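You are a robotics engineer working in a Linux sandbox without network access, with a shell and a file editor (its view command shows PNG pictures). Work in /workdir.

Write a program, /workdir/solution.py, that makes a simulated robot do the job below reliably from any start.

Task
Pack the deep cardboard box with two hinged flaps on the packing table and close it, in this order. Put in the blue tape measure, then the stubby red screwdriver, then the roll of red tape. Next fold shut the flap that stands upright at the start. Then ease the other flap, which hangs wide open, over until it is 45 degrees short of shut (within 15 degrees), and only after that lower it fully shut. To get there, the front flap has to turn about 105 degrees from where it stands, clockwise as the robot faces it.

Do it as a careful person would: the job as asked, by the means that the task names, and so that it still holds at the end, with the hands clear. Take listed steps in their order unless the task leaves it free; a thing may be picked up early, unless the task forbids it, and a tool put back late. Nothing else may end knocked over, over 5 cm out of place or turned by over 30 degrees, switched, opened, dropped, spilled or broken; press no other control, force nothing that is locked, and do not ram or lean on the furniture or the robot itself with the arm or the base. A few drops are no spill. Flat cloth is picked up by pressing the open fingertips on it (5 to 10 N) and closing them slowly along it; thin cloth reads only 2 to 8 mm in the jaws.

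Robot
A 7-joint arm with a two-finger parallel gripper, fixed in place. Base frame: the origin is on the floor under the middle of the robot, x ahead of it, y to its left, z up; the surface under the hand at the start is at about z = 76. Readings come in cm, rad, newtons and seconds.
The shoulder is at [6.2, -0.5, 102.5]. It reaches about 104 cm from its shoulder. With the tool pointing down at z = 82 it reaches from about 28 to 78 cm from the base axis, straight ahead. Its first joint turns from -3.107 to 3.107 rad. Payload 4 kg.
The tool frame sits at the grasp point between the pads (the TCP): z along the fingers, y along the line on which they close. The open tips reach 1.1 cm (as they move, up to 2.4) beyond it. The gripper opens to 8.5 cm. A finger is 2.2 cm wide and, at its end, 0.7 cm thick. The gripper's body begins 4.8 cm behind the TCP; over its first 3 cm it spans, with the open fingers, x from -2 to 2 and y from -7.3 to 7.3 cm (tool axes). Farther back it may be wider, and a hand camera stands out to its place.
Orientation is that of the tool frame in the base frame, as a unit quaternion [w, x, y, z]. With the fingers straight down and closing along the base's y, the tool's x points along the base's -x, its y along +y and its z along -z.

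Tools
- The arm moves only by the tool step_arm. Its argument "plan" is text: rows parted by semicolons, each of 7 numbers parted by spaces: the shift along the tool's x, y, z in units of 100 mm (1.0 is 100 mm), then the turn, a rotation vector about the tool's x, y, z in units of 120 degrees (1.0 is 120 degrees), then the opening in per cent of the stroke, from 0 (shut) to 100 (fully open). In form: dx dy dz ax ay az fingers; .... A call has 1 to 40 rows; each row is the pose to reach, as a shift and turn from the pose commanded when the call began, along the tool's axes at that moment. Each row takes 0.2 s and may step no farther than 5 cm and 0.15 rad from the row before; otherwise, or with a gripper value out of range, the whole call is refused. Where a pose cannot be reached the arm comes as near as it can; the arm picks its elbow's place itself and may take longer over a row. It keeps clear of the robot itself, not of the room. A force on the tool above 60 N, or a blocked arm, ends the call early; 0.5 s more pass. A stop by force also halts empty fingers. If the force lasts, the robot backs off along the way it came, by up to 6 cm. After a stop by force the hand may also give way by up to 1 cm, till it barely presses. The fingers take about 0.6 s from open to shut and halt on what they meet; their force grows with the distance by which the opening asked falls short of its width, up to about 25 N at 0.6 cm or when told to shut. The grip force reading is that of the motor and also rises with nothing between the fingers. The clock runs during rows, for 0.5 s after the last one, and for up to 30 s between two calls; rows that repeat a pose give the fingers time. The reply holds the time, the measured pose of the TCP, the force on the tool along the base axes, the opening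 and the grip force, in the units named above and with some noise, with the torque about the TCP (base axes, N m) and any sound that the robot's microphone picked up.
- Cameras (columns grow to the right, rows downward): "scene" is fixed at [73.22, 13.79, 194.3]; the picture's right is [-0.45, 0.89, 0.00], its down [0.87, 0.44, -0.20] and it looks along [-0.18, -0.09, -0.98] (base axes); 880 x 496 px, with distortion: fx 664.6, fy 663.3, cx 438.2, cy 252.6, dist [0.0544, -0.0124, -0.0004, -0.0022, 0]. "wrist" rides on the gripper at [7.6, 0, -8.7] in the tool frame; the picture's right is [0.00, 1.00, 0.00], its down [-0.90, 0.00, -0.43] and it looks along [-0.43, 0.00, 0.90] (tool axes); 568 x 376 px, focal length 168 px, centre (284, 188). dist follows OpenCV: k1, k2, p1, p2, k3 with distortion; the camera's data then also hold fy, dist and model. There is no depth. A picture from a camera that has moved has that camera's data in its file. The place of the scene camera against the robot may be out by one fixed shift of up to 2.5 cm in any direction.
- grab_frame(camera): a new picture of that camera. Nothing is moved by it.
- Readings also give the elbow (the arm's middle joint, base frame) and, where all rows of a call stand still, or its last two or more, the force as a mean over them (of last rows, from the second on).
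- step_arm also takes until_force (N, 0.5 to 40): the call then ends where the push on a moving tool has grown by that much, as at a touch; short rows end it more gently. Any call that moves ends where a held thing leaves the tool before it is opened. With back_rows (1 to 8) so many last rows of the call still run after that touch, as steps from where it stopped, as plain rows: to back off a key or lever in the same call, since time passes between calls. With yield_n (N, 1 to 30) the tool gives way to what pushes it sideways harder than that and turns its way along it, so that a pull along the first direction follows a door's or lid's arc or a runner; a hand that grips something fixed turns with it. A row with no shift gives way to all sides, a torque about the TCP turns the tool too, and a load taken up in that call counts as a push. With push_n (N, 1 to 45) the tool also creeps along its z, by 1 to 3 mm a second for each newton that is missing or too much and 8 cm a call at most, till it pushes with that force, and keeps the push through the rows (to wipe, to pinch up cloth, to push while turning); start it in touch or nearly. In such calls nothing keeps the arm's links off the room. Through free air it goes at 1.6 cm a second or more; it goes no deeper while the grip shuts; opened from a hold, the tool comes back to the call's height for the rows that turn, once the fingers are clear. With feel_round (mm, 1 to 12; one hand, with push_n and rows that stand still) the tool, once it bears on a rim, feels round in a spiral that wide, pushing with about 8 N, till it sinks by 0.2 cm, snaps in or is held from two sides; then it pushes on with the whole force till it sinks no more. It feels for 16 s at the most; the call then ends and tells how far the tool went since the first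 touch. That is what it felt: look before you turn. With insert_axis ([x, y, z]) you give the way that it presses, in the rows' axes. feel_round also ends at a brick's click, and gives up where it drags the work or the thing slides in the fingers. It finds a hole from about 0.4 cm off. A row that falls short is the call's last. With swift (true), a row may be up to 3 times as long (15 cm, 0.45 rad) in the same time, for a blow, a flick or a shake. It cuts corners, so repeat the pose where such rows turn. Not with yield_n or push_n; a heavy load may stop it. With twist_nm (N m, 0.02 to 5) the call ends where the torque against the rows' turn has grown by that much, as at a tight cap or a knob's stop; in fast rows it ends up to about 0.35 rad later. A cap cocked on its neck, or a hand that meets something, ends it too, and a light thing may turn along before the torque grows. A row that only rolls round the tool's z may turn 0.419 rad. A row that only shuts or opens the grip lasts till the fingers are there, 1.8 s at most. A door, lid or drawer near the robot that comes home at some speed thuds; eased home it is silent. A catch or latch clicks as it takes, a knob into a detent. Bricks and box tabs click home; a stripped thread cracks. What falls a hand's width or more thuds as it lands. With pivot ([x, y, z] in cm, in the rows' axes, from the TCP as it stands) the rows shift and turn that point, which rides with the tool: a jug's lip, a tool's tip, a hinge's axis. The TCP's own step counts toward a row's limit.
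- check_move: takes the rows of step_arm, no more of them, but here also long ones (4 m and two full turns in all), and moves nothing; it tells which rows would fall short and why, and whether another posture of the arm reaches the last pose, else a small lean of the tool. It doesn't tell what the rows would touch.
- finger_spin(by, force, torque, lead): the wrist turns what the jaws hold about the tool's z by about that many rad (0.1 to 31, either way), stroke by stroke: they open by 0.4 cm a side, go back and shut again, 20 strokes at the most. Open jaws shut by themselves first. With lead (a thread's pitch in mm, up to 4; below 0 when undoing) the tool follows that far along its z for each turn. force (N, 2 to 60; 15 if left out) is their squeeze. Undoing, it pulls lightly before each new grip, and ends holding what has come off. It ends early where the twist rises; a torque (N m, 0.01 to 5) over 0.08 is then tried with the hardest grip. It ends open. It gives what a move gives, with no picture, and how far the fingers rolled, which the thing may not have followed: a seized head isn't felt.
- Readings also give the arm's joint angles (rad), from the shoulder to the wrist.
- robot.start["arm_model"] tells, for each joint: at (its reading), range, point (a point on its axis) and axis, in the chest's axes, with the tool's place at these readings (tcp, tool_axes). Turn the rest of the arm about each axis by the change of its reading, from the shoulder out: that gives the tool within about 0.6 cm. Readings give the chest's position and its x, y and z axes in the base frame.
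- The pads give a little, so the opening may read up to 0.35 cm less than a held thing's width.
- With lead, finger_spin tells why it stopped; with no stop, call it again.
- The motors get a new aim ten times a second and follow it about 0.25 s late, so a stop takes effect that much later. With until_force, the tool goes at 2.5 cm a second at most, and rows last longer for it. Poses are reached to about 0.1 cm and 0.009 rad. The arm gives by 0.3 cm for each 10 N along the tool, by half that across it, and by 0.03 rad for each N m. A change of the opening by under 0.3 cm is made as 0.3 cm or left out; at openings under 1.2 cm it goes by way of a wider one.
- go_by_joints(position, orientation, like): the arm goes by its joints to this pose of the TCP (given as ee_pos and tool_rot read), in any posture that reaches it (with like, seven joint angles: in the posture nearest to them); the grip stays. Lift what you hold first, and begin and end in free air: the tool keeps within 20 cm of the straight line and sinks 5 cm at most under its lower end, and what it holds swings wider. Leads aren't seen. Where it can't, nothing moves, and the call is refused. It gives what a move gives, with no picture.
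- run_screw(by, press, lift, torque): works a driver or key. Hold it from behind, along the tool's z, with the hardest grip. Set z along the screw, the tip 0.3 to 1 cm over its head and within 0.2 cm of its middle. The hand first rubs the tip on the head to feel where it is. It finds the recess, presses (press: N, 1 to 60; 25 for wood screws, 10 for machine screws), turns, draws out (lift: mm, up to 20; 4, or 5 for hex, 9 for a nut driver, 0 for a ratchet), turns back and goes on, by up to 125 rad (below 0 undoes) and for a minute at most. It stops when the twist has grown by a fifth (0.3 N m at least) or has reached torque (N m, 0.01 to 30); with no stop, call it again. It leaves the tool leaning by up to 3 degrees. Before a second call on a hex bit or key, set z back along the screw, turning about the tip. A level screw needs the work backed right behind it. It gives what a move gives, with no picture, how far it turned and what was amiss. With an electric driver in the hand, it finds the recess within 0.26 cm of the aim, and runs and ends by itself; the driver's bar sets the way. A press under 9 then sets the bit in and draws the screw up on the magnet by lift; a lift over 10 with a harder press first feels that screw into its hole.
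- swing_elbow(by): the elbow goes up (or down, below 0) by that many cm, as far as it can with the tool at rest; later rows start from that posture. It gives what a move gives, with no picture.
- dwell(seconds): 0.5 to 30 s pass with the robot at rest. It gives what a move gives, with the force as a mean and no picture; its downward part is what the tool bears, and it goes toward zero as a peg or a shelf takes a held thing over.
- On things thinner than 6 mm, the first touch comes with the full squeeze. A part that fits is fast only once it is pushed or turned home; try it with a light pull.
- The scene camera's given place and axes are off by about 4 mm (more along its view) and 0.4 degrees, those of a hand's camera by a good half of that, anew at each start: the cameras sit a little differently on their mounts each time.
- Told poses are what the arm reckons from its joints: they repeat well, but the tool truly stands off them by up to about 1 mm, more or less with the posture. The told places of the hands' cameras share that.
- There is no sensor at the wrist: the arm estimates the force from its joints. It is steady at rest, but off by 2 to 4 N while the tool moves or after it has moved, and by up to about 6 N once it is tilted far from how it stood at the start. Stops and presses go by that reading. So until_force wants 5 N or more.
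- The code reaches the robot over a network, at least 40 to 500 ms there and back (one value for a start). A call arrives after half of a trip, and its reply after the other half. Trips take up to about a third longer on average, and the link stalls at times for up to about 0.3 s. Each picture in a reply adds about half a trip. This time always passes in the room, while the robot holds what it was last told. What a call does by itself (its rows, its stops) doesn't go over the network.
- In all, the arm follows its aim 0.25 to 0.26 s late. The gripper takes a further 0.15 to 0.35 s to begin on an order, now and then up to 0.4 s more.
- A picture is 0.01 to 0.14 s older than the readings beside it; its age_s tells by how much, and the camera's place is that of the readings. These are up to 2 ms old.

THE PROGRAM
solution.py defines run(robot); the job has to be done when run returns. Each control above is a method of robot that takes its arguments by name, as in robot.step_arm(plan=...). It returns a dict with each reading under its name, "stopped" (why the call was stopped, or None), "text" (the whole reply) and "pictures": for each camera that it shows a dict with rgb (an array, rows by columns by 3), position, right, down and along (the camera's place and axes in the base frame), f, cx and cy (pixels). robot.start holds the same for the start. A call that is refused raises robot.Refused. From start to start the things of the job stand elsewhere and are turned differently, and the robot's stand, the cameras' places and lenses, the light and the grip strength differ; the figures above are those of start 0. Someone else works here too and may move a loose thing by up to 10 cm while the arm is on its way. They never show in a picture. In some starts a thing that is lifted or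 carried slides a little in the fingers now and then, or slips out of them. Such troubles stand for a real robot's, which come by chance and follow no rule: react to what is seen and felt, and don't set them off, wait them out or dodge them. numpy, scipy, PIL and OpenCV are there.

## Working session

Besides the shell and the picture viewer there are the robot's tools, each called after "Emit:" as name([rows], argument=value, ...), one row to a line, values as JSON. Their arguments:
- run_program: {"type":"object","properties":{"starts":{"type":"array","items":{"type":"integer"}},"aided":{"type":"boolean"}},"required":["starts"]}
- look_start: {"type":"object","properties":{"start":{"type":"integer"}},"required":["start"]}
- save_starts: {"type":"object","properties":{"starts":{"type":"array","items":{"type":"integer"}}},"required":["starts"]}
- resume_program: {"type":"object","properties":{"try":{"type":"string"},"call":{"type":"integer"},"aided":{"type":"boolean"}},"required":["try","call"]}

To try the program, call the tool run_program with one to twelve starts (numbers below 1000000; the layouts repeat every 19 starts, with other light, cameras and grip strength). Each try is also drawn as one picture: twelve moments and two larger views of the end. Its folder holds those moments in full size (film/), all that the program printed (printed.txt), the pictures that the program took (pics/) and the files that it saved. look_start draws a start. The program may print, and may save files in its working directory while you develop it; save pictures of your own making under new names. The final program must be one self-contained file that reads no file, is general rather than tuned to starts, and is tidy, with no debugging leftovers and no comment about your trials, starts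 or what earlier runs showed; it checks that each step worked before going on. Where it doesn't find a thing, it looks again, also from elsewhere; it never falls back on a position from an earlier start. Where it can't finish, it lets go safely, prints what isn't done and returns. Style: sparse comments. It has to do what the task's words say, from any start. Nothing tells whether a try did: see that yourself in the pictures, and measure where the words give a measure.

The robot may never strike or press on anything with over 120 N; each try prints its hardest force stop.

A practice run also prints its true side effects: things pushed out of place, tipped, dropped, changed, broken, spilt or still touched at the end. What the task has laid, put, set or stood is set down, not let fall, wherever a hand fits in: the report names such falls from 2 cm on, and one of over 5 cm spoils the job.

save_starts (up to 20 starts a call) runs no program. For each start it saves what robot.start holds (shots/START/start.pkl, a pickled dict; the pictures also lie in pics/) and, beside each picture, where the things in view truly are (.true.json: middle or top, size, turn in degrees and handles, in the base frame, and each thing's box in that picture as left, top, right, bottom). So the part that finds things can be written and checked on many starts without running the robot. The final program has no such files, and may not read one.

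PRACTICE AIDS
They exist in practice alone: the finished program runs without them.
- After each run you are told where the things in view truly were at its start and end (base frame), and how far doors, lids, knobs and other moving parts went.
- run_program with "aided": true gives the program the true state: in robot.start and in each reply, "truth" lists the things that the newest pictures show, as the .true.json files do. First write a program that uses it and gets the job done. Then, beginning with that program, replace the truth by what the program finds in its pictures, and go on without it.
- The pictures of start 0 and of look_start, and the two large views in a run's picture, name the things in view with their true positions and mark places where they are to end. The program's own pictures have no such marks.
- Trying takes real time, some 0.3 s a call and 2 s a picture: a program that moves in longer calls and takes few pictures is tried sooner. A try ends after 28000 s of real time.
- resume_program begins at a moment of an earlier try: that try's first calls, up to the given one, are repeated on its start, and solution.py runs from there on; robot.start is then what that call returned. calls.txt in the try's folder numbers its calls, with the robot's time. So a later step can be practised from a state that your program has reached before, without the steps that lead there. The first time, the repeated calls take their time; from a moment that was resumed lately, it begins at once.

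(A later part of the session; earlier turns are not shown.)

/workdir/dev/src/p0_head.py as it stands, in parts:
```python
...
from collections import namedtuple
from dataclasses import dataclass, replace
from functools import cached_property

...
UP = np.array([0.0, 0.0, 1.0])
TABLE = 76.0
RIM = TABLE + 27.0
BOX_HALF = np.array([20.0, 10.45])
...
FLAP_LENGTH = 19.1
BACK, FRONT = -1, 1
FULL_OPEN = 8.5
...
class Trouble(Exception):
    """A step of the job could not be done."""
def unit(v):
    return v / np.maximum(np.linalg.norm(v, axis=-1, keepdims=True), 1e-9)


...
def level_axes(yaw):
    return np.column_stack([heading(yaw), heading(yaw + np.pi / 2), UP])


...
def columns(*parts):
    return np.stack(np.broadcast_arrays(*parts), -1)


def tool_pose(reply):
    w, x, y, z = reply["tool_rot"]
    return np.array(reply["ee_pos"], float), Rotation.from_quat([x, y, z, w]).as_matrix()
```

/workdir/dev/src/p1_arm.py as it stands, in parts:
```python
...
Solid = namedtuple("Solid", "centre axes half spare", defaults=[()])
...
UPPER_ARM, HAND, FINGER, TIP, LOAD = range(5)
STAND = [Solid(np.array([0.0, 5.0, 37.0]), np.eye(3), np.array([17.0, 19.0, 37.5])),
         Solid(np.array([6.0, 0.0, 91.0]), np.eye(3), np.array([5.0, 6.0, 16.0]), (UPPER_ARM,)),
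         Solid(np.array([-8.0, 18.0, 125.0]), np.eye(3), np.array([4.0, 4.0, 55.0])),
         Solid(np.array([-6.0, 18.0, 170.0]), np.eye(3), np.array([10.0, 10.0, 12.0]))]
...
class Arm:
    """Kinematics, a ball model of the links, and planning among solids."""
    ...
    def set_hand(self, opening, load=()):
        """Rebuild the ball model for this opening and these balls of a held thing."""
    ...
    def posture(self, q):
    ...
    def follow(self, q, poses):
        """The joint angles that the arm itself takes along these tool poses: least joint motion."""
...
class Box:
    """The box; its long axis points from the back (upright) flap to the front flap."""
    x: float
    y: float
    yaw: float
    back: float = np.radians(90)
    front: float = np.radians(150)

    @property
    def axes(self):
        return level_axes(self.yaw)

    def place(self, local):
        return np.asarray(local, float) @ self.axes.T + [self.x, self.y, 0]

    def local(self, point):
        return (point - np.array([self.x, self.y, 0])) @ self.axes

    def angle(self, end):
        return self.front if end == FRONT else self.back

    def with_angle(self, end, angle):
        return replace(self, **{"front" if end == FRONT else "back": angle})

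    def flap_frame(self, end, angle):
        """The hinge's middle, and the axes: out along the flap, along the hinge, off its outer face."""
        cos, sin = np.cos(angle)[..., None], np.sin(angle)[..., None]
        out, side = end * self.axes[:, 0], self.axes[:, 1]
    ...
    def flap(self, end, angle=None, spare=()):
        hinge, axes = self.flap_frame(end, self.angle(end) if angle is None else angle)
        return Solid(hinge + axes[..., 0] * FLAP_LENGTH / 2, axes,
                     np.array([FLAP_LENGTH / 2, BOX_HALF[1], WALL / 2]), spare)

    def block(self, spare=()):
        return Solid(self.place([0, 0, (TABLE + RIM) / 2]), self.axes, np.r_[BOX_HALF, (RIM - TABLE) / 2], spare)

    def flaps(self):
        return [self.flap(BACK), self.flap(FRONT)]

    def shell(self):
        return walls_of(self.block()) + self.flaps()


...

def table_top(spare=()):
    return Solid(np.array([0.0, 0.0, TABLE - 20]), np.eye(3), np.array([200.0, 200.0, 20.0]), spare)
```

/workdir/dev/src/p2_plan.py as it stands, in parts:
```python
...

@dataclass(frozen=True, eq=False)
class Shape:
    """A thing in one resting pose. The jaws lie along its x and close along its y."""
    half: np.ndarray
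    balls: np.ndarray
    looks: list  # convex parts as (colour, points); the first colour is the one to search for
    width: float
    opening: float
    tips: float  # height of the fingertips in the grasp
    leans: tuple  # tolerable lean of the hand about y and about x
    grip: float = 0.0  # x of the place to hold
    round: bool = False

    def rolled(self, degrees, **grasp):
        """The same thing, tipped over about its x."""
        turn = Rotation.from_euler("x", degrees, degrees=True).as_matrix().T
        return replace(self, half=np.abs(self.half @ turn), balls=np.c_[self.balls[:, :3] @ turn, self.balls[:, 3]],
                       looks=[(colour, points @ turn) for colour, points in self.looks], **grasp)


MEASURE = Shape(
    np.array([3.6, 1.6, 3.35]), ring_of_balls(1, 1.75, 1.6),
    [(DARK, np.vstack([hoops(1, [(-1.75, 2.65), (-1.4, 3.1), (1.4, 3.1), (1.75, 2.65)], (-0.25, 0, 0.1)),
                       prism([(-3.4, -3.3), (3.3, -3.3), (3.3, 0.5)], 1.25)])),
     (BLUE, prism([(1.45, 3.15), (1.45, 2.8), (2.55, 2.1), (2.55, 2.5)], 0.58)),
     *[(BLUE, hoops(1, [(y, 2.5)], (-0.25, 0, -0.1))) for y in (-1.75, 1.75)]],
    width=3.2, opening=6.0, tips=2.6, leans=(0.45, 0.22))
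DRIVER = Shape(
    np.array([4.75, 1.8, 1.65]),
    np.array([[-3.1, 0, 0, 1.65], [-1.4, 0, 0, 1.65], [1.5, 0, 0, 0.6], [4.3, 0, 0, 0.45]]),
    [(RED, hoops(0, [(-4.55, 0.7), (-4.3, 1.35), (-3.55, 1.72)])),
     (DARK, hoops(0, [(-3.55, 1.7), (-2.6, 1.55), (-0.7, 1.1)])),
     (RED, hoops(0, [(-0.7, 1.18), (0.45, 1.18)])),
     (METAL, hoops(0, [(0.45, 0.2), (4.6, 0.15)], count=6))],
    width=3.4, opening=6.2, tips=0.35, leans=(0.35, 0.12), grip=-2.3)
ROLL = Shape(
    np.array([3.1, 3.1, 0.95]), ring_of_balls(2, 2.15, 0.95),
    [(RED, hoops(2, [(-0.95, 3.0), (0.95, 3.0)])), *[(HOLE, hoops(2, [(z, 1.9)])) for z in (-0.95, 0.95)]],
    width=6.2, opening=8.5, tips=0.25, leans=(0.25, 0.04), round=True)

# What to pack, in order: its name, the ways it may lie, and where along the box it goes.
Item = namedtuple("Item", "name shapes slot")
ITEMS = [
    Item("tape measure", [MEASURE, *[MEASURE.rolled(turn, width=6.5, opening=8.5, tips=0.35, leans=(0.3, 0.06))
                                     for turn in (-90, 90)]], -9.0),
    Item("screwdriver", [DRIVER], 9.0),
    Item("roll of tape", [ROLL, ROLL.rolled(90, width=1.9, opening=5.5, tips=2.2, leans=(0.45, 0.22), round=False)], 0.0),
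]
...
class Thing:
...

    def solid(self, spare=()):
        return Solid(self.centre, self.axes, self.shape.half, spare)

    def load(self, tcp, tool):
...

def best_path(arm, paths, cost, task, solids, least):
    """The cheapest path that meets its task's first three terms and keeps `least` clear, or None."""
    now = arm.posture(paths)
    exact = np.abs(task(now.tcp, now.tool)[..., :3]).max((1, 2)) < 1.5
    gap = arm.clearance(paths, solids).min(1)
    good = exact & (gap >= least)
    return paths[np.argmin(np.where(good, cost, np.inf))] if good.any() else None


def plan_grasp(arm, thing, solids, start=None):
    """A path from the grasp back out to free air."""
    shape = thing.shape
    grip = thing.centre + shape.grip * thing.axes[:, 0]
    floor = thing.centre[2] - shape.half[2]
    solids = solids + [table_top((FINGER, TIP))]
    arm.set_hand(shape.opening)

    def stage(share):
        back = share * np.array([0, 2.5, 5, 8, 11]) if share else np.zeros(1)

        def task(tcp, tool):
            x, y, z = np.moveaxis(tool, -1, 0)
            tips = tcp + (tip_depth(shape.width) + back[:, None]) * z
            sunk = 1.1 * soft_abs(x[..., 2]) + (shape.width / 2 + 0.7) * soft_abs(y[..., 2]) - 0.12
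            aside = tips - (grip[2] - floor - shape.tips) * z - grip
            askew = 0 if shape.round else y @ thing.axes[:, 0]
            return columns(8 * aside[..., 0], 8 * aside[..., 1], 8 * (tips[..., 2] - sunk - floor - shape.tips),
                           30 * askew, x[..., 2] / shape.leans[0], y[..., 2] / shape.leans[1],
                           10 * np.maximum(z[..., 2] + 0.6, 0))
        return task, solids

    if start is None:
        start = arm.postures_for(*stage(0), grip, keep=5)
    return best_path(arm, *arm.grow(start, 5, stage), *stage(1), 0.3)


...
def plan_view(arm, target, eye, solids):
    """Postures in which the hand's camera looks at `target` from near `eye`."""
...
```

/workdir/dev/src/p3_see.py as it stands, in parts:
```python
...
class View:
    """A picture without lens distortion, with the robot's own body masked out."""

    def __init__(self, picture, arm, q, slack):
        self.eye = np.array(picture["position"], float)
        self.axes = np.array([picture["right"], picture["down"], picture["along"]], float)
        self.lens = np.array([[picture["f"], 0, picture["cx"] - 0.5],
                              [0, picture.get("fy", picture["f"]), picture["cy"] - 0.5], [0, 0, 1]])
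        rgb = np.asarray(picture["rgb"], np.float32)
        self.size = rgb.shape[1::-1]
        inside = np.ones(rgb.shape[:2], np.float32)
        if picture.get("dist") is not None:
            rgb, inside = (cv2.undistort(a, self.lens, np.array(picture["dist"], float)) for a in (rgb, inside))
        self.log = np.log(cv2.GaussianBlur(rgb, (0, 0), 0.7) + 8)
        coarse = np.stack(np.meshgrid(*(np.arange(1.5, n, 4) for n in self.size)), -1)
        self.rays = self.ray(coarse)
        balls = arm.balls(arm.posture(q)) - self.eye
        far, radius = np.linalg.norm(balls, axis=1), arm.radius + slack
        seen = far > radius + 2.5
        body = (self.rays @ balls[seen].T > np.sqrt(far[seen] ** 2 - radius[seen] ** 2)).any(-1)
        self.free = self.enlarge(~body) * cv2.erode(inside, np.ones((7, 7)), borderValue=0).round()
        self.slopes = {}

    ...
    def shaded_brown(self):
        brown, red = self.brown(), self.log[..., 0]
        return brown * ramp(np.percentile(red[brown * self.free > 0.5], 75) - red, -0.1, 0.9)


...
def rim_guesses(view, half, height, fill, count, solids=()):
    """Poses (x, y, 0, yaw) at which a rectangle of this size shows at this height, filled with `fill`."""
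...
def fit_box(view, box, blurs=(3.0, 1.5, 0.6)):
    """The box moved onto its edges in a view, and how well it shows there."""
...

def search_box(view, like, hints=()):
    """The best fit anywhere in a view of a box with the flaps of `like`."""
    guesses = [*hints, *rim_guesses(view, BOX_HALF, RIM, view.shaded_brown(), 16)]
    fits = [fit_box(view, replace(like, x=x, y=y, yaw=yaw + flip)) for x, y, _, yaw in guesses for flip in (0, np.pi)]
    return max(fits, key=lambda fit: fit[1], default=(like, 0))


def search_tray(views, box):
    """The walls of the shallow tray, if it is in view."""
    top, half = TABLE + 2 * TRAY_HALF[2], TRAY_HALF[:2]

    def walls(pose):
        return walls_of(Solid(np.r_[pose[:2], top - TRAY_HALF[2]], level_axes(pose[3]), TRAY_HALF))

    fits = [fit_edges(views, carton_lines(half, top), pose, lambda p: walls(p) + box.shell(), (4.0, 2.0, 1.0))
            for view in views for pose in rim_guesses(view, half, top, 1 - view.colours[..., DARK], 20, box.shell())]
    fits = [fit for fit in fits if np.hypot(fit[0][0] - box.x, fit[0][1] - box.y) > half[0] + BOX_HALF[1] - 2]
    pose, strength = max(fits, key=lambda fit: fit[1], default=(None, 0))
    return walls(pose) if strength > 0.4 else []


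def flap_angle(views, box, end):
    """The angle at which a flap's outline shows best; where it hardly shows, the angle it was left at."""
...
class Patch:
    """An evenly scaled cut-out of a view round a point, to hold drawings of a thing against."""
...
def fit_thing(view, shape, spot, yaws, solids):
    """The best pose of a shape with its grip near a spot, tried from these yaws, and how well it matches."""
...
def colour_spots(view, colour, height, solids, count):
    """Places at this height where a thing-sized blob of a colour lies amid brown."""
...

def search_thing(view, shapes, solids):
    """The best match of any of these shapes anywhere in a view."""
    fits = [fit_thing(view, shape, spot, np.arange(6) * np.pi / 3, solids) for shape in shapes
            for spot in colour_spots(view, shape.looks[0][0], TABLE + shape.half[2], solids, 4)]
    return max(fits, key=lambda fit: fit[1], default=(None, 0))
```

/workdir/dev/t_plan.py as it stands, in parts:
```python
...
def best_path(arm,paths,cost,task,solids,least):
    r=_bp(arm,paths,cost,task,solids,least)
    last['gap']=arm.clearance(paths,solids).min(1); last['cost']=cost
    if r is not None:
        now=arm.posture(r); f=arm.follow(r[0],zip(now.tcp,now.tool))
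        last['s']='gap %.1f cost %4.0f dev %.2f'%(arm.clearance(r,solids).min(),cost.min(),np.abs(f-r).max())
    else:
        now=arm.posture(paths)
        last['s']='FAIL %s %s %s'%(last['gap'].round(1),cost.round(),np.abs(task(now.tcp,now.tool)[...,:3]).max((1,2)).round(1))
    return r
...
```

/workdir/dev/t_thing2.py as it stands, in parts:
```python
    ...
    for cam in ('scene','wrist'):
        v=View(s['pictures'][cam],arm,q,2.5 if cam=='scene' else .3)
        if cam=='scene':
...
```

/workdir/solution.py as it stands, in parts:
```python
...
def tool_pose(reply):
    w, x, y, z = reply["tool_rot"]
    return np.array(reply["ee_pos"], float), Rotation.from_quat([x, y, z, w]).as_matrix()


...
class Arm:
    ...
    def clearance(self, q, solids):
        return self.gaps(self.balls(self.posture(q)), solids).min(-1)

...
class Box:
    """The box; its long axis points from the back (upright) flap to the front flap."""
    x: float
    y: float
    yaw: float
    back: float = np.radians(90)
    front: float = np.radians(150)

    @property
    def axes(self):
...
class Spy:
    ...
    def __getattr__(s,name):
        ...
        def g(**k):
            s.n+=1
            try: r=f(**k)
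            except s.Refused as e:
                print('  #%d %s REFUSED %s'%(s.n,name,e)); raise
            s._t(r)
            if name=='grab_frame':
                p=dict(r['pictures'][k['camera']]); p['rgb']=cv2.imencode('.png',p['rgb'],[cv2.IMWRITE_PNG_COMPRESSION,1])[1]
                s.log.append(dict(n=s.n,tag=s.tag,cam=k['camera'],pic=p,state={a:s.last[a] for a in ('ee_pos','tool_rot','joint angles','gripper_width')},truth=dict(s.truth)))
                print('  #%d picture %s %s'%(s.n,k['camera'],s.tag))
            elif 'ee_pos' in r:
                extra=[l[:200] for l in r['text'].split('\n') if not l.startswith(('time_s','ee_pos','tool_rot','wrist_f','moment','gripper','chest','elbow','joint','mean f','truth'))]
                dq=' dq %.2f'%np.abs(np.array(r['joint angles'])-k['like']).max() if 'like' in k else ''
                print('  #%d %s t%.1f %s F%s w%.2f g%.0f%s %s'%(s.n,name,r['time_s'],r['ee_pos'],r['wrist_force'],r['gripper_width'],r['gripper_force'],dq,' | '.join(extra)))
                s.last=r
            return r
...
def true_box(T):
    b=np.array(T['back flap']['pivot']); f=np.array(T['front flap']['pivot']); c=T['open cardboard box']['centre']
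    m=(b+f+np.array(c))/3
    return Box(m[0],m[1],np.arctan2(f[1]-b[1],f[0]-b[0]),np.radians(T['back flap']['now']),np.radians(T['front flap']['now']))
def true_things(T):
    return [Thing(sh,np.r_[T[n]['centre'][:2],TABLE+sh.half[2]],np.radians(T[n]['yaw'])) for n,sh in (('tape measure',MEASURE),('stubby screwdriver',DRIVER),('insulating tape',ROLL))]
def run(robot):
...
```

View /tmp/a.png

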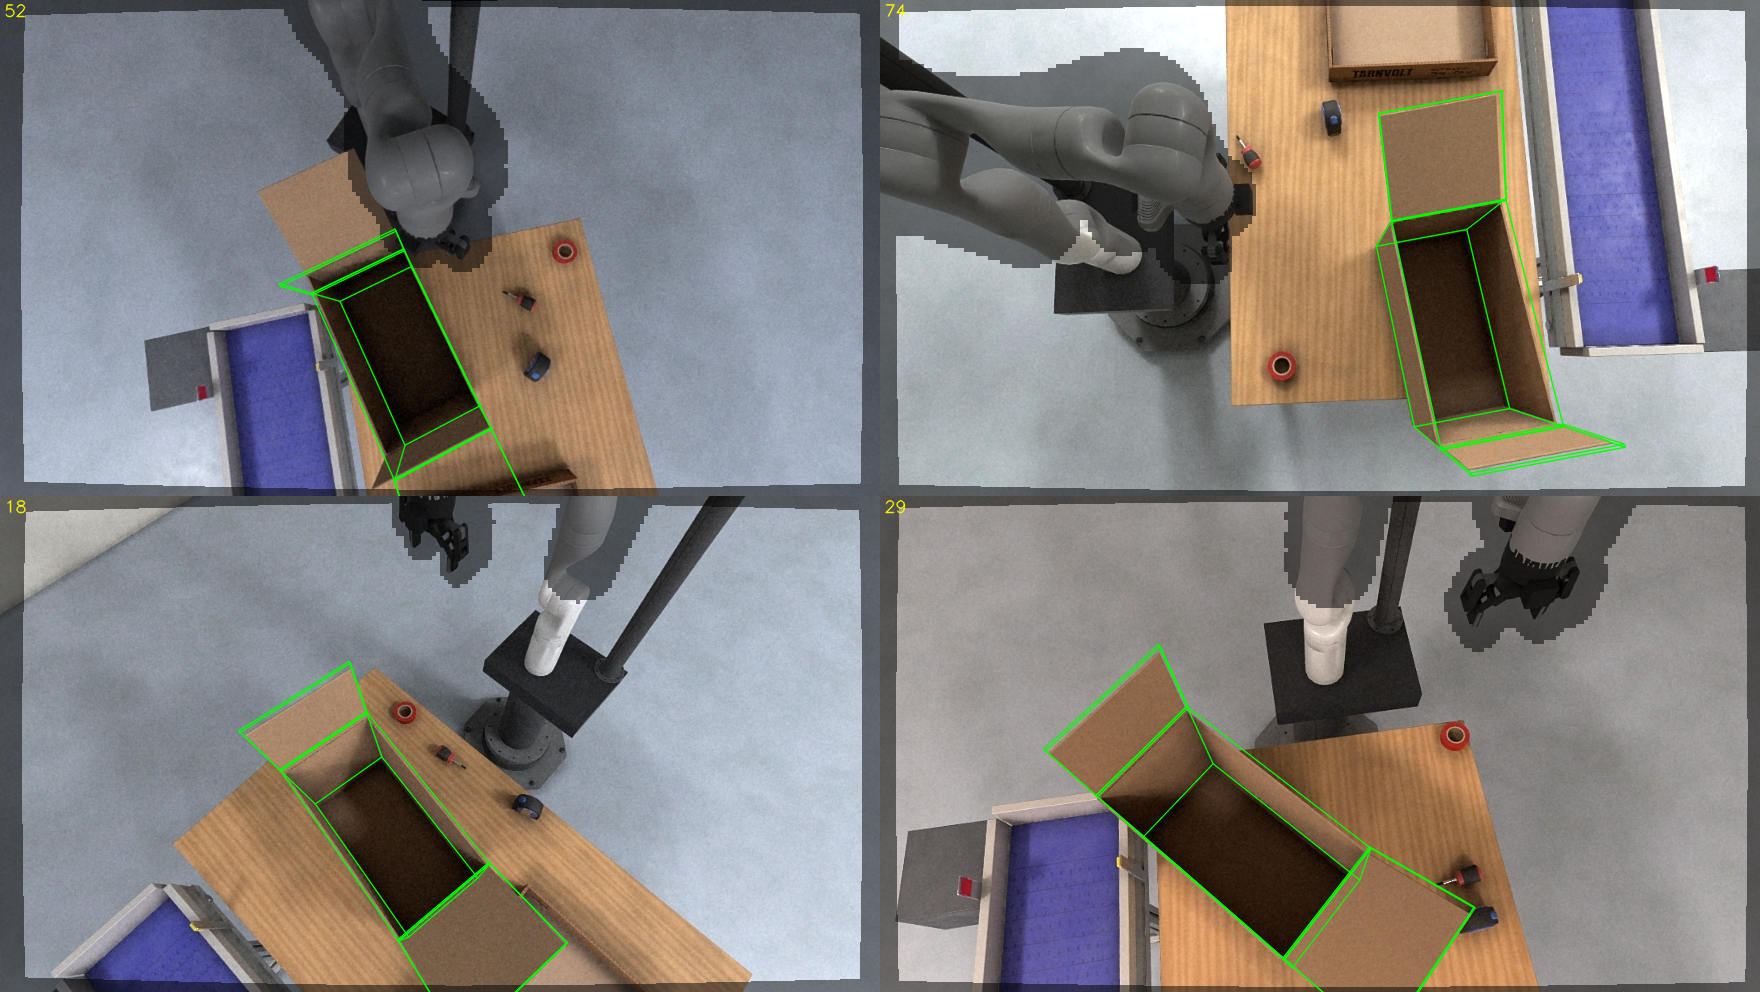

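```bash
cd /workdir/dev; export OMP_NUM_THREADS=1; python - <<'E'
s=open('src/p3_see.py').read()
a=s.index('def search_box'); b=s.index('def search_tray')
s=s[:a]+'''def refit_box(view, box):
    """The best fit near a known place."""
    starts = [box.place([along, 0, 0]) for along in (-4, -2, -0.8, 0, 0.8, 2, 4)]
    return max((fit_box(view, replace(box, x=x, y=y)) for x, y, _ in starts), key=lambda fit: fit[1])


def search_box(view, like):
    """The best fit anywhere in a view of a box with the flaps of `like`."""
    fits = [fit_box(view, replace(like, x=x, y=y, yaw=yaw + flip))
            for x, y, _, yaw in rim_guesses(view, BOX_HALF, RIM, view.shaded_brown(), 16) for flip in (0, np.pi)]
    leaders = [like] + [box for box, _ in sorted(fits, key=lambda fit: -fit[1])[:2]]
    return max((refit_box(view, replace(box, yaw=box.yaw + flip)) for box in leaders for flip in (0, np.pi)),
               key=lambda fit: fit[1])


'''+s[b:]
s=s.replace('''    fits = [fit for fit in fits if np.hypot(fit[0][0] - box.x, fit[0][1] - box.y) > half[0] + BOX_HALF[1] - 2]
''','''    floor = columns(*np.meshgrid(*[np.linspace(2 - half[0], half[0] - 2, 9)] * 2), 0)
    fits = [(p, strength) for p, strength in fits if not box.holds(floor @ level_axes(p[3]).T + p[:3]).any()]
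''')
open('src/p3_see.py','w').write(s)
s=open('src/p1_arm.py').read()
s=s.replace('''    def angle(self, end):''','''    def holds(self, points):
        return (np.abs(self.local(points)[..., :2]) < BOX_HALF).all(-1)

    def angle(self, end):''')
s=s.replace('''def table_top(spare=()):
    return Solid(np.array([0.0, 0.0, TABLE - 20])''','''def table_top(spare=(), raised=0.0):
    return Solid(np.array([0.0, 0.0, TABLE + raised - 20])''')
open('src/p1_arm.py','w').write(s)
s=open('src/p2_plan.py').read()
s=s.replace("for turn in (-90, 90)]], -9.0)","for turn in (-90, 90)]], -11.0)").replace("[DRIVER], 9.0)","[DRIVER], 11.0)")
s=s.replace('''    def solid(self, spare=()):
        return Solid(self.centre, self.axes, self.shape.half, spare)
''','''    @property
    def grip(self):
        return self.centre + self.shape.grip * self.axes[:, 0]

    def solid(self):
        return Solid(self.centre, self.axes, self.shape.half)

    def lies_like(self, other, far, turn):
        """Whether the same grasp takes both."""
        return (self.shape is other.shape and np.linalg.norm(self.grip - other.grip) < far
                and (self.shape.round or abs(np.sin(self.yaw - other.yaw)) < turn))
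''')
s=s.replace('''    shape = thing.shape
    grip = thing.centre + shape.grip * thing.axes[:, 0]
''','''    shape, grip = thing.shape, thing.grip
''')
open('src/p2_plan.py','w').write(s)
E
cat > src/p4_move.py <<'E'
# ---------------------------------------------------------------- moving

class Mover:
    """Sends planned motions to the robot and keeps track of where it is."""

    def __init__(self, robot):
        self.robot = robot
        self.arm = Arm(robot.start)
        self.opening = FULL_OPEN
        self.load = ()
        self.note(robot.start)

    def note(self, reply, aim=None):
        """Take in a reply; `aim` is the pose last commanded, if the call was meant to end there."""
        self.stopped = reply["stopped"]
        self.q = np.array(reply["joint angles"])
        self.width = reply["gripper_width"]
        self.tcp, self.tool = tool_pose(reply)
        arrived = aim is not None and not self.stopped and "out of reach" not in reply["text"]
        self.aim = aim if arrived else (self.tcp, self.tool)
        return arrived

    def poses(self, path):
        """Tool poses along a joint path."""
        dense = [np.linspace(a, b, int(np.abs(b - a).max() / 0.12) + 2)[1:] for a, b in zip(path, path[1:])]
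        now = self.arm.posture(np.vstack([path[0], *dense]))
        return list(zip(now.tcp, now.tool))

    def spaced(self, poses, pace):
        steps, (tcp, tool) = [], self.aim
        for next_tcp, next_tool in poses:
            turn = Rotation.from_matrix(tool.T @ next_tool).as_rotvec()
            count = int(max(np.linalg.norm(next_tcp - tcp), 25 * np.linalg.norm(turn)) / pace) + 1
            steps += [(tcp + s * (next_tcp - tcp), tool @ Rotation.from_rotvec(s * turn).as_matrix())
                      for s in np.arange(1, count + 1) / count]
            tcp, tool = next_tcp, next_tool
        return steps

    def glide(self, poses, pace=2.0, **options):
        """Take the tool through these poses, `pace` cm a row at most; False if it stopped short."""
        steps = self.spaced(poses, pace)
        for first in range(0, len(steps), 40):
            chunk, (tcp, tool) = steps[first:first + 40], self.aim
            rows = [(*((p - tcp) @ tool / 10), *Rotation.from_matrix(tool.T @ m).as_rotvec(degrees=True) / 120,
                     100 * self.opening / FULL_OPEN) for p, m in chunk]
            plan = ";".join(" ".join(f"{value:.5f}" for value in row) for row in rows)
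            if not self.note(self.robot.step_arm(plan=plan, **options), chunk[-1]):
                return False
        return True

    def nearest(self, poses):
        return int(np.argmin([np.linalg.norm(tcp - self.tcp) for tcp, _ in poses]))

    def feel(self, poses, force, pace=1.5):
        """Glide until something is met. The force reading wanders, so a touch has to repeat to count."""
        steps, touch = self.spaced(poses, pace), None
        while not self.glide(steps, 1.1 * pace, until_force=force):
            if not self.stopped or self.emptied() or (touch is not None and np.linalg.norm(self.tcp - touch) < 0.6):
                return False
            touch = self.tcp
            steps = steps[max(self.nearest(steps) - 1 - int(0.7 / pace), 0):]
            self.glide(steps[:1])
        return True

    def withdraw(self, poses):
        """Join a path at its nearest pose and follow it to the end."""
        for _ in range(3):
            if self.glide(poses[self.nearest(poses):]):
                return
        raise Trouble("the hand is stuck")

    def set_grip(self, opening):
        self.opening = float(np.clip(opening, 0, FULL_OPEN))
        self.glide([self.aim] * 3)

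    def emptied(self):
        return len(self.load) > 0 and self.width < 1.2

    def hop(self, q, splits=2):
        """Go straight in joint space; what that refuses is done in tool steps."""
        now = self.arm.posture(q)
        x, y, z, w = Rotation.from_matrix(now.tool).as_quat()
        try:
            reply = self.robot.go_by_joints(position=now.tcp.tolist(), orientation=[w, x, y, z], like=q.tolist())
        except self.robot.Refused:
            if splits:
                return self.hop((self.q + q) / 2, splits - 1) and self.hop(q, splits - 1)
            return self.glide(self.poses([self.q, q]), 1.5)
        return self.note(reply, (now.tcp, now.tool))

    def travel(self, goal, solids):
        """Go to a posture through free air; False if no way is found or the arm is stopped."""
        self.arm.set_hand(self.width, self.load)
        route = self.arm.route(self.q, goal, solids)
        if route is None:
            return False
        for a, b in zip(route, route[1:]):
            count = int((np.abs(b - a) / [0.8, 0.6, 0.8, 0.6, 1.2, 0.9, 2.0]).max()) + 1
            for q in np.linspace(a, b, count + 1)[1:]:
                if not self.hop(q) or self.emptied():
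                    return False
        return True


E
cat > src/p5_job.py <<'E'
# ---------------------------------------------------------------- the job

def first_plan(plan, *args):
    """The planners start from random postures, so a failure is worth a second and third go."""
    return next((path for path in (plan(*args) for _ in range(3)) if path is not None), None)


class Job(Mover):
    SEARCH_SPOTS = [np.array([x, y, TABLE]) for x, y in ((45, 0), (40, 35), (40, -35), (70, 25), (70, -25))]

    def __init__(self, robot):
        super().__init__(robot)
        self.box, self.tray = Box(60.0, 0.0, 0.0), []
        self.scene_shift = np.zeros(3)
        self.things = {}
        self.way_back = None

    # Looking

    def look(self, camera="wrist"):
        picture = self.robot.grab_frame(camera=camera)["pictures"][camera]
        self.arm.set_hand(self.width, self.load)
        if camera == "scene":
            return View(picture, self.arm, self.q, 2.5, self.scene_shift)
        return View(picture, self.arm, self.q, 0.3)

    def clutter(self, but=None):
        return STAND + self.tray + [thing.solid() for name, thing in self.things.items() if name != but]

    def room(self):
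        return self.clutter() + [self.box.block(), *self.box.flaps(), table_top(raised=8)]

    def hover(self, target, height, solids):
        """Bring the hand's camera over a point."""
        eye = np.r_[target[:2] - 10 * unit(target[:2]), height]
        self.arm.set_hand(self.width, self.load)
        return any(self.travel(q, solids) for q in plan_view(self.arm, target, eye, solids))

    def survey(self):
        """Find the box roughly, then exactly from above; that also tells the scene camera's offset."""
        anywhere = STAND + [table_top((UPPER_ARM,), RIM + FLAP_LENGTH - TABLE)]
        box, strength = search_box(self.look("scene"), self.box)
        spots = iter(self.SEARCH_SPOTS)
        for _ in range(8):
            if strength < 0.35:
                self.hover(next(spots, self.SEARCH_SPOTS[0]), RIM + 45, anywhere)
                box, strength = max((search_box(self.look(camera), box) for camera in ("scene", "wrist")),
                                    key=lambda fit: fit[1])
                continue
            self.box = box
            self.hover(box.place([0, 0, RIM]), RIM + 36, self.room() + [box.flap(FRONT, box.back)])
            wrist = self.look()
            box, strength = search_box(wrist, box)
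            if strength > 0.35 and np.hypot(box.x - self.box.x, box.y - self.box.y) < 8:
                break
        else:
            raise Trouble("the box was not found")
        self.box = box
        scene = self.look("scene")
        seen, strength = refit_box(scene, box)
        shift = np.array([box.x - seen.x, box.y - seen.y, 0])
        if strength > 0.35 and np.linalg.norm(self.scene_shift + shift) < 4.5:
            self.scene_shift = self.scene_shift + shift
            scene.eye = scene.eye + shift
        self.tray = search_tray([scene, wrist], box) or self.tray
        for item in ITEMS:
            self.spot(item, wrist)
            self.spot(item, scene)

    def spot(self, item, view):
        """Look for an item in a view and remember where it lies."""
        thing, match = search_thing(view, item.shapes, self.box.shell() + self.tray)
        if match > item.least_match:
            self.things[item.name] = thing
            return thing
        return None

    def locate(self, item):
        """Find an item: from here, then from over the places where it may be."""
        last = self.things.pop(item.name, None)
        places = ([last.centre] if last else []) + [self.box.place([0, 0, TABLE])] + self.SEARCH_SPOTS
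        for place in [None] + places:
            if place is None or self.hover(place, RIM + 25, self.room()):
                thing = self.spot(item, self.look("scene")) or self.spot(item, self.look())
                if thing:
                    return thing
        raise Trouble(f"the {item.name} was not found")

    # Packing

    def approach(self, item, thing):
        """Bring the open fingers round a thing. Returns the way back out, or None, and the thing as last seen."""
        def plan(thing, start=None):
            return plan_grasp(self.arm, thing, self.clutter(item.name) + [self.box.block()] + self.box.flaps(), start)

        path = first_plan(plan, thing)
        if path is None:
            self.hover(thing.centre, RIM + 10, self.room())
            return None, self.spot(item, self.look())
        self.set_grip(thing.shape.opening)
        if not self.travel(path[-1], self.room()):
            return None, thing
        view = self.look()
        seen = {other.name: self.spot(other, view) for other in ITEMS}[item.name]
        if not seen or not seen.lies_like(thing, 3.0, 0.3):
            return None, seen
        path = plan(seen, path[None, :1])
        if path is None:
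            return None, seen
        way_out = self.poses(path)
        arrived = self.feel(way_out[::-1], 10)
        thing = self.spot(item, self.look())
        if arrived and thing and thing.lies_like(seen, 0.8, 0.2):
            return way_out, seen
        self.withdraw(way_out)
        return None, self.spot(item, self.look())

    def pick_up(self, item, thing):
        """Grasp and lift; returns the path into the box, or None, and the thing as last seen."""
        way_out, thing = self.approach(item, thing)
        if not way_out:
            return None, thing
        self.set_grip(0)
        path, load = None, thing.load(self.tcp, self.tool)
        if abs(self.width - thing.shape.width) < 0.6:
            path = first_plan(plan_set_down, self.arm, self.box, thing.shape, load, self.tool[2],
                              self.clutter(item.name), item.slot)
        if path is None:
            self.set_grip(thing.shape.opening)
        else:
            self.load, self.way_back = load, (self.q, way_out)
            del self.things[item.name]
        self.withdraw(way_out)
        return path, thing if path is not None else self.spot(item, self.look())

    def set_down(self, way_out):
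        """Lower the load along a path until it bears, let go and withdraw; False if it did not get down."""
        tcp, tool = way_out[0]
        low = [pose for pose in way_out if pose[0][2] < tcp[2] + 4]
        if self.feel(way_out[len(low):][::-1], 15):
            self.feel(low[::-1] + [(tcp - 1.5 * UP, tool)], 6, pace=0.3)
        down = not self.emptied() and self.tcp[2] < tcp[2] + 3.5
        if down:
            self.set_grip(self.width + 1.2)
            self.load = ()
        self.withdraw(way_out)
        return down

    def let_go(self):
        """Put back what the hand still holds."""
        if len(self.load) and not self.emptied():
            self.travel(self.arm.follow(*self.way_back)[-1], self.room())
            self.set_down(self.way_back[1])
        if self.emptied():
            self.load = ()

    def pack(self, item):
        thing = None
        for _ in range(14):
            thing = thing or self.locate(item)
            if self.box.holds(thing.centre):
                return
            path, thing = self.pick_up(item, thing)
            if path is None:
                continue
            if not self.emptied() and self.travel(path[-1], self.room()) and self.set_down(self.poses(path)):
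                if not self.spot(item, self.look()):
                    place = self.arm.posture(path[0]).tcp
                    self.things[item.name] = Thing(ROLL, np.r_[place[:2], TABLE + 2], 0.0)
                thing = self.things[item.name]
            else:
                self.things[item.name] = replace(thing, centre=np.r_[self.tcp[:2], thing.centre[2]])
                self.let_go()
                thing = None
        raise Trouble(f"the {item.name} could not be put in the box")

    # Closing

    def measure_flap(self, end):
        self.hover(self.box.place([0, 0, RIM]), RIM + 36, self.room())
        angle = flap_angle([self.look(), self.look("scene")], self.box, end)
        self.box = self.box.with_angle(end, angle)
        return angle

    def fold(self, end, degrees, tolerance):
        """Push a flap over to an angle, slowly at the end, and see that it stays there."""
        goal = np.radians(degrees)
        self.set_grip(0)
        for _ in range(4):
            first = self.box.angle(end)
            path = first_plan(plan_push, self.arm, self.box, end, first + 0.05, goal, self.clutter())
            if path is not None and self.travel(path[0], self.room()):
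                if self.glide(self.poses(path[:-3]), 1.2) and self.glide(self.poses(path[-4:-2]), 0.25):
                    self.box = self.box.with_angle(end, goal)
                    self.withdraw(self.poses(path[-3:]))
                else:
                    self.glide([(self.tcp + 8 * UP, self.tool)])
            if self.measure_flap(end) < goal + np.radians(tolerance):
                return
        raise Trouble("the flap would not stay where it was pushed")


def run(robot):
    job = Job(robot)
    steps = [("find the box", job.survey),
             *[(f"put in the {item.name}", partial(job.pack, item)) for item in ITEMS],
             ("shut the upright flap", partial(job.fold, BACK, 0, 5)),
             ("ease the other flap to 45 degrees", partial(job.fold, FRONT, 45, 10)),
             ("shut the other flap", partial(job.fold, FRONT, 0, 5))]
    for count, (_, step) in enumerate(steps):
        try:
            step()
        except (Trouble, robot.Refused) as trouble:
            print(f"Stopped: {trouble}. Not done: {', '.join(name for name, _ in steps[count:])}.")
            with suppress(Trouble, robot.Refused):
                job.let_go()
            return
    print("The box is packed and shut.")
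E
python - <<'E'
s=open('src/p0_head.py').read()
s=s.replace("from dataclasses","from contextlib import suppress\nfrom dataclasses").replace("import cached_property","import cached_property, partial")
open('src/p0_head.py','w').write(s)
s=open('src/p3_see.py').read()
s=s.replace('''q, slack):
        self.eye = np.array(picture["position"], float)''','''q, slack, shift=0.0):
        self.eye = np.array(picture["position"], float) + shift''')
open('src/p3_see.py','w').write(s)
s=open('src/p2_plan.py').read()
s=s.replace('"name shapes slot"','"name shapes slot least_match"').replace("-11.0)","-11.0, 0.68)").replace("[DRIVER], 11.0)","[DRIVER], 11.0, 0.66)").replace("round=False)], 0.0)","round=False)], 0.0, 0.76)")
open('src/p2_plan.py','w').write(s)
E
cat > an2.py <<'E'
import numpy as np
np.set_printoptions(precision=2,suppress=True,linewidth=200)
R=[l.split() for f in('/tmp/o1','/tmp/o2') for l in open(f)]
for cam in('scene','wrist'):
  for k in '012':
    A=np.array([[float(x) for x in r[3:9]] for r in R if r[1]==cam and r[2]==k]); v=(A[:,0]>.9)
    print(cam,k,v.sum(),'good',np.percentile(np.maximum(A[v,1],A[v,2]),[0,5,50]),'bad',np.percentile(A[:,3],[50,95,100]),'err',np.percentile(A[v,4],[50,95,100]),'yaw',np.percentile(abs(A[v,5]),[50,90,100]))
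for r in R:
    vis,g,sm,b=map(float,r[3:7]); th=(.68,.66,.76)[int(r[2])]
    if r[1]=='scene' and (g<max(sm,b,th)+.02) or b>th-.03: print(*r)
E
python t_thing2.py $(seq 0 37) > /tmp/o1 & python t_thing2.py $(seq 38 75) > /tmp/o2; wait; python an2.py
```

```text
scene 0 74 good [0.74 0.77 0.85] bad [0.56 0.63 0.66] err [0.38 0.79 1.28] yaw [ 2.25  5.98 11.3 ]
scene 1 76 good [0.67 0.73 0.82] bad [0.58 0.61 0.63] err [0.48 0.98 1.36] yaw [1.65 3.55 6.2 ]
scene 2 74 good [0.87 0.89 0.92] bad [0.67 0.71 0.73] err [0.36 1.02 1.41] yaw [0. 0. 0.]
wrist 0 66 good [0.57 0.67 0.77] bad [0.58 0.64 0.7 ] err [0.53 1.95 2.64] yaw [ 13.45 139.3  173.3 ]
wrist 1 68 good [0.6  0.62 0.74] bad [0.39 0.6  0.61] err [0.25 0.69 0.75] yaw [ 1.1   6.46 12.9 ]
wrist 2 68 good [0.83 0.86 0.91] bad [0.69 0.74 0.79] err [0.3  0.68 0.94] yaw [0. 0. 0.]
2 scene 1 1.00 0.00 0.73 0.56 0.00 0.0 88.0 4.0 0
2 wrist 2 1.00 0.90 0.72 0.79 0.22 0.0 42.0 16.0 1
8 wrist 2 1.00 0.89 0.77 0.74 0.30 -0.0 45.0 4.0 1
21 wrist 2 1.00 0.91 0.72 0.76 0.30 -0.0 42.0 16.0 1
28 wrist 2 1.00 0.90 0.00 0.74 0.56 0.0 45.0 35.0 1
32 wrist 0 1.00 0.76 0.55 0.70 0.41 24.5 106.0 49.0 1
40 wrist 2 1.00 0.91 0.71 0.75 0.10 0.0 41.0 15.0 1
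45 scene 0 1.00 0.86 0.67 0.66 0.27 -0.6 11.0 -20.0 2
54 scene 1 1.00 0.67 0.00 0.56 0.52 -3.0 85.0 -2.0 0
60 wrist 2 1.00 0.92 0.76 0.74 0.00 -0.0 33.0 -9.0 1
64 scene 1 1.00 0.00 0.77 0.60 0.00 0.0 59.0 -66.0 0
65 wrist 2 1.00 0.91 0.70 0.75 0.39 -0.0 44.0 5.0 1
```

```bash
cd /workdir/dev; export OMP_NUM_THREADS=1; python - <<'E'
s=open('src/p2_plan.py').read()
s=s.replace('"name shapes slot least_match"','"name shapes slot"').replace("-11.0, 0.68)","-11.0)").replace("[DRIVER], 11.0, 0.66)","[DRIVER], 11.0)").replace("round=False)], 0.0, 0.76)","round=False)], 0.0)")
s=s.replace("    width: float\n    opening","    least_match: float\n    width: float\n    opening")
s=s.replace("    width=3.2, opening=6.0","    least_match=0.68, width=3.2, opening=6.0").replace("    width=3.4, opening=6.2","    least_match=0.66, width=3.4, opening=6.2").replace("    width=6.2, opening=8.5, tips=0.25","    least_match=0.75, width=6.2, opening=8.5, tips=0.25")
a=s.index('\n# What to pack'); b=s.index('@dataclass(frozen=True, eq=False)\nclass Thing')
s=s[:a]+'''FLAT_MEASURES = [MEASURE.rolled(turn, least_match=0.74, width=6.5, opening=8.5, tips=0.35, leans=(0.3, 0.06))
                 for turn in (-90, 90)]
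STANDING_ROLL = ROLL.rolled(90, least_match=0.83, width=1.9, opening=5.5, tips=2.2, leans=(0.45, 0.22), round=False)

# What to pack, in order: its name, the ways it may lie, and where along the box it goes.
Item = namedtuple("Item", "name shapes slot")
ITEMS = [Item("tape measure", [MEASURE, *FLAT_MEASURES], -11.0),
         Item("screwdriver", [DRIVER], 11.0),
         Item("roll of tape", [ROLL, STANDING_ROLL], 0.0)]


'''+s[b:]
open('src/p2_plan.py','w').write(s)
s=open('src/p3_see.py').read()
a=s.index('def search_thing')
s=s[:a]+'''def search_thing(view, shapes, solids):
    """The best match of any of these shapes anywhere in a view, or None."""
    fits = [fit_thing(view, shape, spot, np.arange(6) * np.pi / 3, solids) for shape in shapes
            for spot in colour_spots(view, shape.looks[0][0], TABLE + shape.half[2], solids, 4)]
    return max((fit for fit in fits if fit[1] > fit[0].shape.least_match), key=lambda fit: fit[1], default=[None])[0]


'''
open('src/p3_see.py','w').write(s)
s=open('src/p5_job.py').read()
s=s.replace('''        thing, match = search_thing(view, item.shapes, self.box.shell() + self.tray)
        if match > item.least_match:
            self.things[item.name] = thing
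            return thing
        return None
''','''        thing = search_thing(view, item.shapes, self.box.shell() + self.tray)
        if thing:
            self.things[item.name] = thing
        return thing
''')
open('src/p5_job.py','w').write(s)
E
cat > devlog.py <<'E'


# ---- development only
import pickle, time, traceback
_out=[]
def say(*a): _out.append(' '.join(str(x) for x in a))
class Spy:
    def __init__(s,robot):
        s._r=robot; s.start=robot.start; s.Refused=robot.Refused; s.log=[]; s.last=robot.start; s.truth={}; s.n=0; s.tag=''
        s._t(robot.start)
    def _t(s,r):
        for t in r.get('truth') or []: s.truth[t['name']]=t
    def __getattr__(s,name):
        f=getattr(s._r,name)
        def g(**k):
            s.n+=1
            try: r=f(**k)
            except s.Refused as e:
                say('  #%d %s REFUSED %s'%(s.n,name,e)); raise
            s._t(r)
            if name=='grab_frame':
                p=dict(r['pictures'][k['camera']]); p['rgb']=cv2.imencode('.png',p['rgb'],[cv2.IMWRITE_PNG_COMPRESSION,1])[1]
                s.log.append(dict(n=s.n,tag=s.tag,cam=k['camera'],pic=p,state={a:s.last[a] for a in ('ee_pos','tool_rot','joint angles','gripper_width')},truth=dict(s.truth),fresh=[t['name'] for t in r.get('truth') or []]))
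                say('  #%d picture %s %s'%(s.n,k['camera'],s.tag))
            elif 'ee_pos' in r:
                extra=[l[:200] for l in r['text'].split('\n') if not l.startswith(('time_s','ee_pos','tool_rot','wrist_f','moment','gripper','chest','elbow','joint','mean f','truth'))]
                dq=' dq %.2f'%np.abs(np.array(r['joint angles'])-k['like']).max() if 'like' in k else ''
                say('  #%d %s%s t%.1f %s F%s w%.2f g%.0f%s %s%s'%(s.n,name[:4],k.get('until_force',''),r['time_s'],r['ee_pos'],r['wrist_force'],r['gripper_width'],r['gripper_force'],dq,'STOP[%s] '%r['stopped'] if r['stopped'] else '',' | '.join(extra)[:260]))
                s.last=r
            return r
        return g
    def save(s):
        pickle.dump(dict(start=dict(s.start),log=s.log),open('log.pkl','wb')); open('dev.txt','w').write('\n'.join(_out)+'\n')
def true_box(T):
    b=np.array(T['back flap']['pivot']); f=np.array(T['front flap']['pivot']); c=T['open cardboard box']['centre']
    m=(b+f+np.array(c))/3
    return Box(m[0],m[1],np.arctan2(f[1]-b[1],f[0]-b[0]),np.radians(T['back flap']['now']),np.radians(T['front flap']['now']))
_NAMES={'tape measure':'tape measure','screwdriver':'stubby screwdriver','roll of tape':'insulating tape'}
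_run=run
def run(robot):
    spy=Spy(robot); G=globals()
    def wrap(owner,name,after,tag=False):
        f=getattr(owner,name) if owner else G[name]
        def g(*a,**k):
            old=spy.tag
            if tag: spy.tag=name+(':'+a[1].name.split()[-1] if len(a)>1 and hasattr(a[1],'name') else ''); say('>',spy.tag,*([a[1:]] if name=='fold' else []))
            r=f(*a,**k); spy.tag=old
            try:
                m=after(r,*a,**k)
                if m is not None: say(name,m)
            except Exception as e: say(name,'log error',repr(e))
            return r
        if owner: setattr(owner,name,g)
        else: G[name]=g
    def boxerr(b):
        if 'back flap' not in spy.truth: return '%.1f %.1f %.2f'%(b.x,b.y,b.yaw)
        t=true_box(spy.truth); return 'err %s %.1fdeg'%(t.local(np.array([b.x,b.y,0]))[:2].round(2),np.degrees(np.angle(np.exp(1j*(b.yaw-t.yaw)))))
    def spot(r,job,item,view):
        t=spy.truth.get(_NAMES[item.name]); tr='true %s tilt %s'%(t['centre'],t['tilt']) if t else ''
        if r is None: return item.name+' NONE '+tr
        e='err %.2f %.0fdeg'%(np.linalg.norm((r.centre-t['centre'])[:2]),0 if r.shape.round else np.degrees(np.angle(np.exp(1j*(r.yaw-np.radians(t['yaw'])))))) if t else r.centre.round(1)
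        return '%s s%d m%.2f %s %s'%(item.name,item.shapes.index(r.shape),Patch(view,r.centre,job.box.shell()).match(r),e,tr)
    wrap(None,'search_box',lambda r,*a:'%.2f %s'%(r[1],boxerr(r[0])))
    wrap(None,'search_tray',lambda r,*a:np.mean([w.centre for w in r],0).round() if r else 'none')
    wrap(None,'best_path',lambda r,arm,paths,cost,task,solids,least:'FAILED' if r is None else 'gap %.2f'%arm.clearance(r,solids).min())
    wrap(None,'flap_angle',lambda r,v,b,e:'%.0f true %s'%(np.degrees(r),[spy.truth[n]['now'] for n in('back flap','front flap') if n in spy.truth]))
    wrap(Job,'spot',spot)
    wrap(Job,'survey',lambda r,j:'%s shift %s'%(boxerr(j.box),j.scene_shift.round(1)),True)
    wrap(Mover,'travel',lambda r,j,g,s:'FAILED' if not r else 'dev %.2f'%np.abs(j.q-g).max() if np.abs(j.q-g).max()>.08 else None)
    wrap(Job,'set_down',lambda r,j,w:r,True)
    for n in ('locate','approach','pick_up','let_go','pack','fold','measure_flap'): wrap(Job,n,lambda *a:None,True)
    t0=time.process_time()
    try: _run(spy)
    except Exception: say(traceback.format_exc()); raise
    finally:
        spy.save(); print('calls',spy.n,'cpu %.0f'%(time.process_time()-t0),'stops',sum('STOP[' in l and 'step6' not in l for l in _out),'approaches',sum(l.startswith('> approach') for l in _out),'pushes',sum(l.startswith('> measure_flap') for l in _out))
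E
cat > mk.sh <<'E'
#!/bin/bash
cd /workdir/dev
if [ "$1" = final ]; then cat src/p*.py > ../solution.py; else cat src/p*.py devlog.py > ../solution.py; fi
python -c "compile(open('/workdir/solution.py').read(),'s','exec')"
E
chmod +x mk.sh; ./mk.sh; python -m pyflakes ../solution.py 2>&1 | head
```

```text
python3.13: No module named pyflakes
```

Emit:
run_program(starts=[0,5,6], aided=true)

```text
start 0: the program ran to its end; ended at 288 s after 117 calls; force stops 0; side effects: none; picture: runs/010_start0/film.png
truly, at the start (base frame, cm): tape measure middle [47.8, 12.8, 79.3], turned 79.0 degrees; open cardboard box middle [75.5, 9.6, 89.5], turned -156.0 degrees; stubby screwdriver middle [33.1, 1.2, 77.6], turned 77.0 degrees; insulating tape middle [43.0, -16.1, 76.9], turned -177.0 degrees; back flap middle [83.6, -8.5, 112.6], turned to 90.0 degrees (shut 0.0, open 170.0); front flap middle [64.0, 35.4, 107.9], turned to 150.3 degrees (shut 0.0, open 170.0)
truly, at the end (base frame, cm): open cardboard box middle [75.5, 9.6, 89.5], turned -156.0 degrees; insulating tape middle [74.7, 9.0, 77.3], turned 177.0 degrees; back flap middle [79.7, 0.2, 103.2], turned to 0.3 degrees (shut 0.0, open 170.0); front flap middle [71.4, 18.8, 103.2], turned to 0.7 degrees (shut 0.0, open 170.0)
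truly, parts that move: back flap turns from 0 (shut) to 170 (open) degrees: 90 at the start, 0.3 to 90 on the way, 0.3 at the end; front flap turns from 0 (shut) to 170 (open) degrees: 150.3 at the start, 0.7 to 150.7 on the way, 0.7 at the end
The box is packed and shut.
calls 117 cpu 32 stops 0 approaches 3 pushes 3

start 5: the program ran to its end; ended at 321 s after 117 calls; force stops 0; side effects: none; picture: runs/010_start5/film.png
truly, at the start (base frame, cm): tape measure middle [78.7, 20.8, 79.3], turned 178.0 degrees; open cardboard box middle [70.0, -7.4, 89.5], turned 3.0 degrees; stubby screwdriver middle [47.8, 10.3, 77.6], turned 33.0 degrees; insulating tape middle [33.7, 4.8, 76.9], turned -143.0 degrees; back flap middle [69.0, 12.3, 112.6], turned to 90.0 degrees (shut 0.0, open 170.0); front flap middle [71.4, -35.6, 107.9], turned to 150.3 degrees (shut 0.0, open 170.0)
truly, at the end (base frame, cm): open cardboard box middle [70.0, -7.4, 89.5], turned 3.0 degrees; insulating tape middle [69.4, -7.0, 77.3], turned 155.0 degrees; back flap middle [69.5, 2.9, 103.1], turned to -0.0 degrees (shut 0.0, open 170.0); front flap middle [70.5, -17.5, 103.2], turned to 0.5 degrees (shut 0.0, open 170.0)
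truly, parts that move: back flap turns from 0 (shut) to 170 (open) degrees: 90 at the start, 0 to 90 on the way, -0 at the end; front flap turns from 0 (shut) to 170 (open) degrees: 150.3 at the start, 0.5 to 150.8 on the way, 0.5 at the end
The box is packed and shut.
calls 117 cpu 31 stops 0 approaches 3 pushes 3

start 6: the program ran to its end; ended at 331 s after 117 calls; force stops 0; side effects: none; picture: runs/010_start6/film.png
truly, at the start (base frame, cm): tape measure middle [71.6, 30.4, 79.3], turned 177.0 degrees; open cardboard box middle [54.8, -18.0, 89.5], turned 106.0 degrees; stubby screwdriver middle [40.0, 19.9, 77.6], turned -66.0 degrees; insulating tape middle [53.8, 35.4, 76.9], turned 64.0 degrees; back flap middle [35.8, -23.6, 112.6], turned to 90.0 degrees (shut 0.0, open 170.0); front flap middle [81.9, -10.1, 107.9], turned to 150.3 degrees (shut 0.0, open 170.0)
truly, at the end (base frame, cm): open cardboard box middle [54.8, -18.0, 89.5], turned 106.0 degrees; back flap middle [44.9, -20.9, 103.1], turned to -0.0 degrees (shut 0.0, open 170.0); front flap middle [64.5, -15.2, 103.2], turned to 0.3 degrees (shut 0.0, open 170.0)
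truly, parts that move: back flap turns from 0 (shut) to 170 (open) degrees: 90 at the start, 0 to 90 on the way, -0 at the end; front flap turns from 0 (shut) to 170 (open) degrees: 150.3 at the start, 0.3 to 150.7 on the way, 0.3 at the end
The box is packed and shut.
calls 117 cpu 28 stops 0 approaches 3 pushes 3
```

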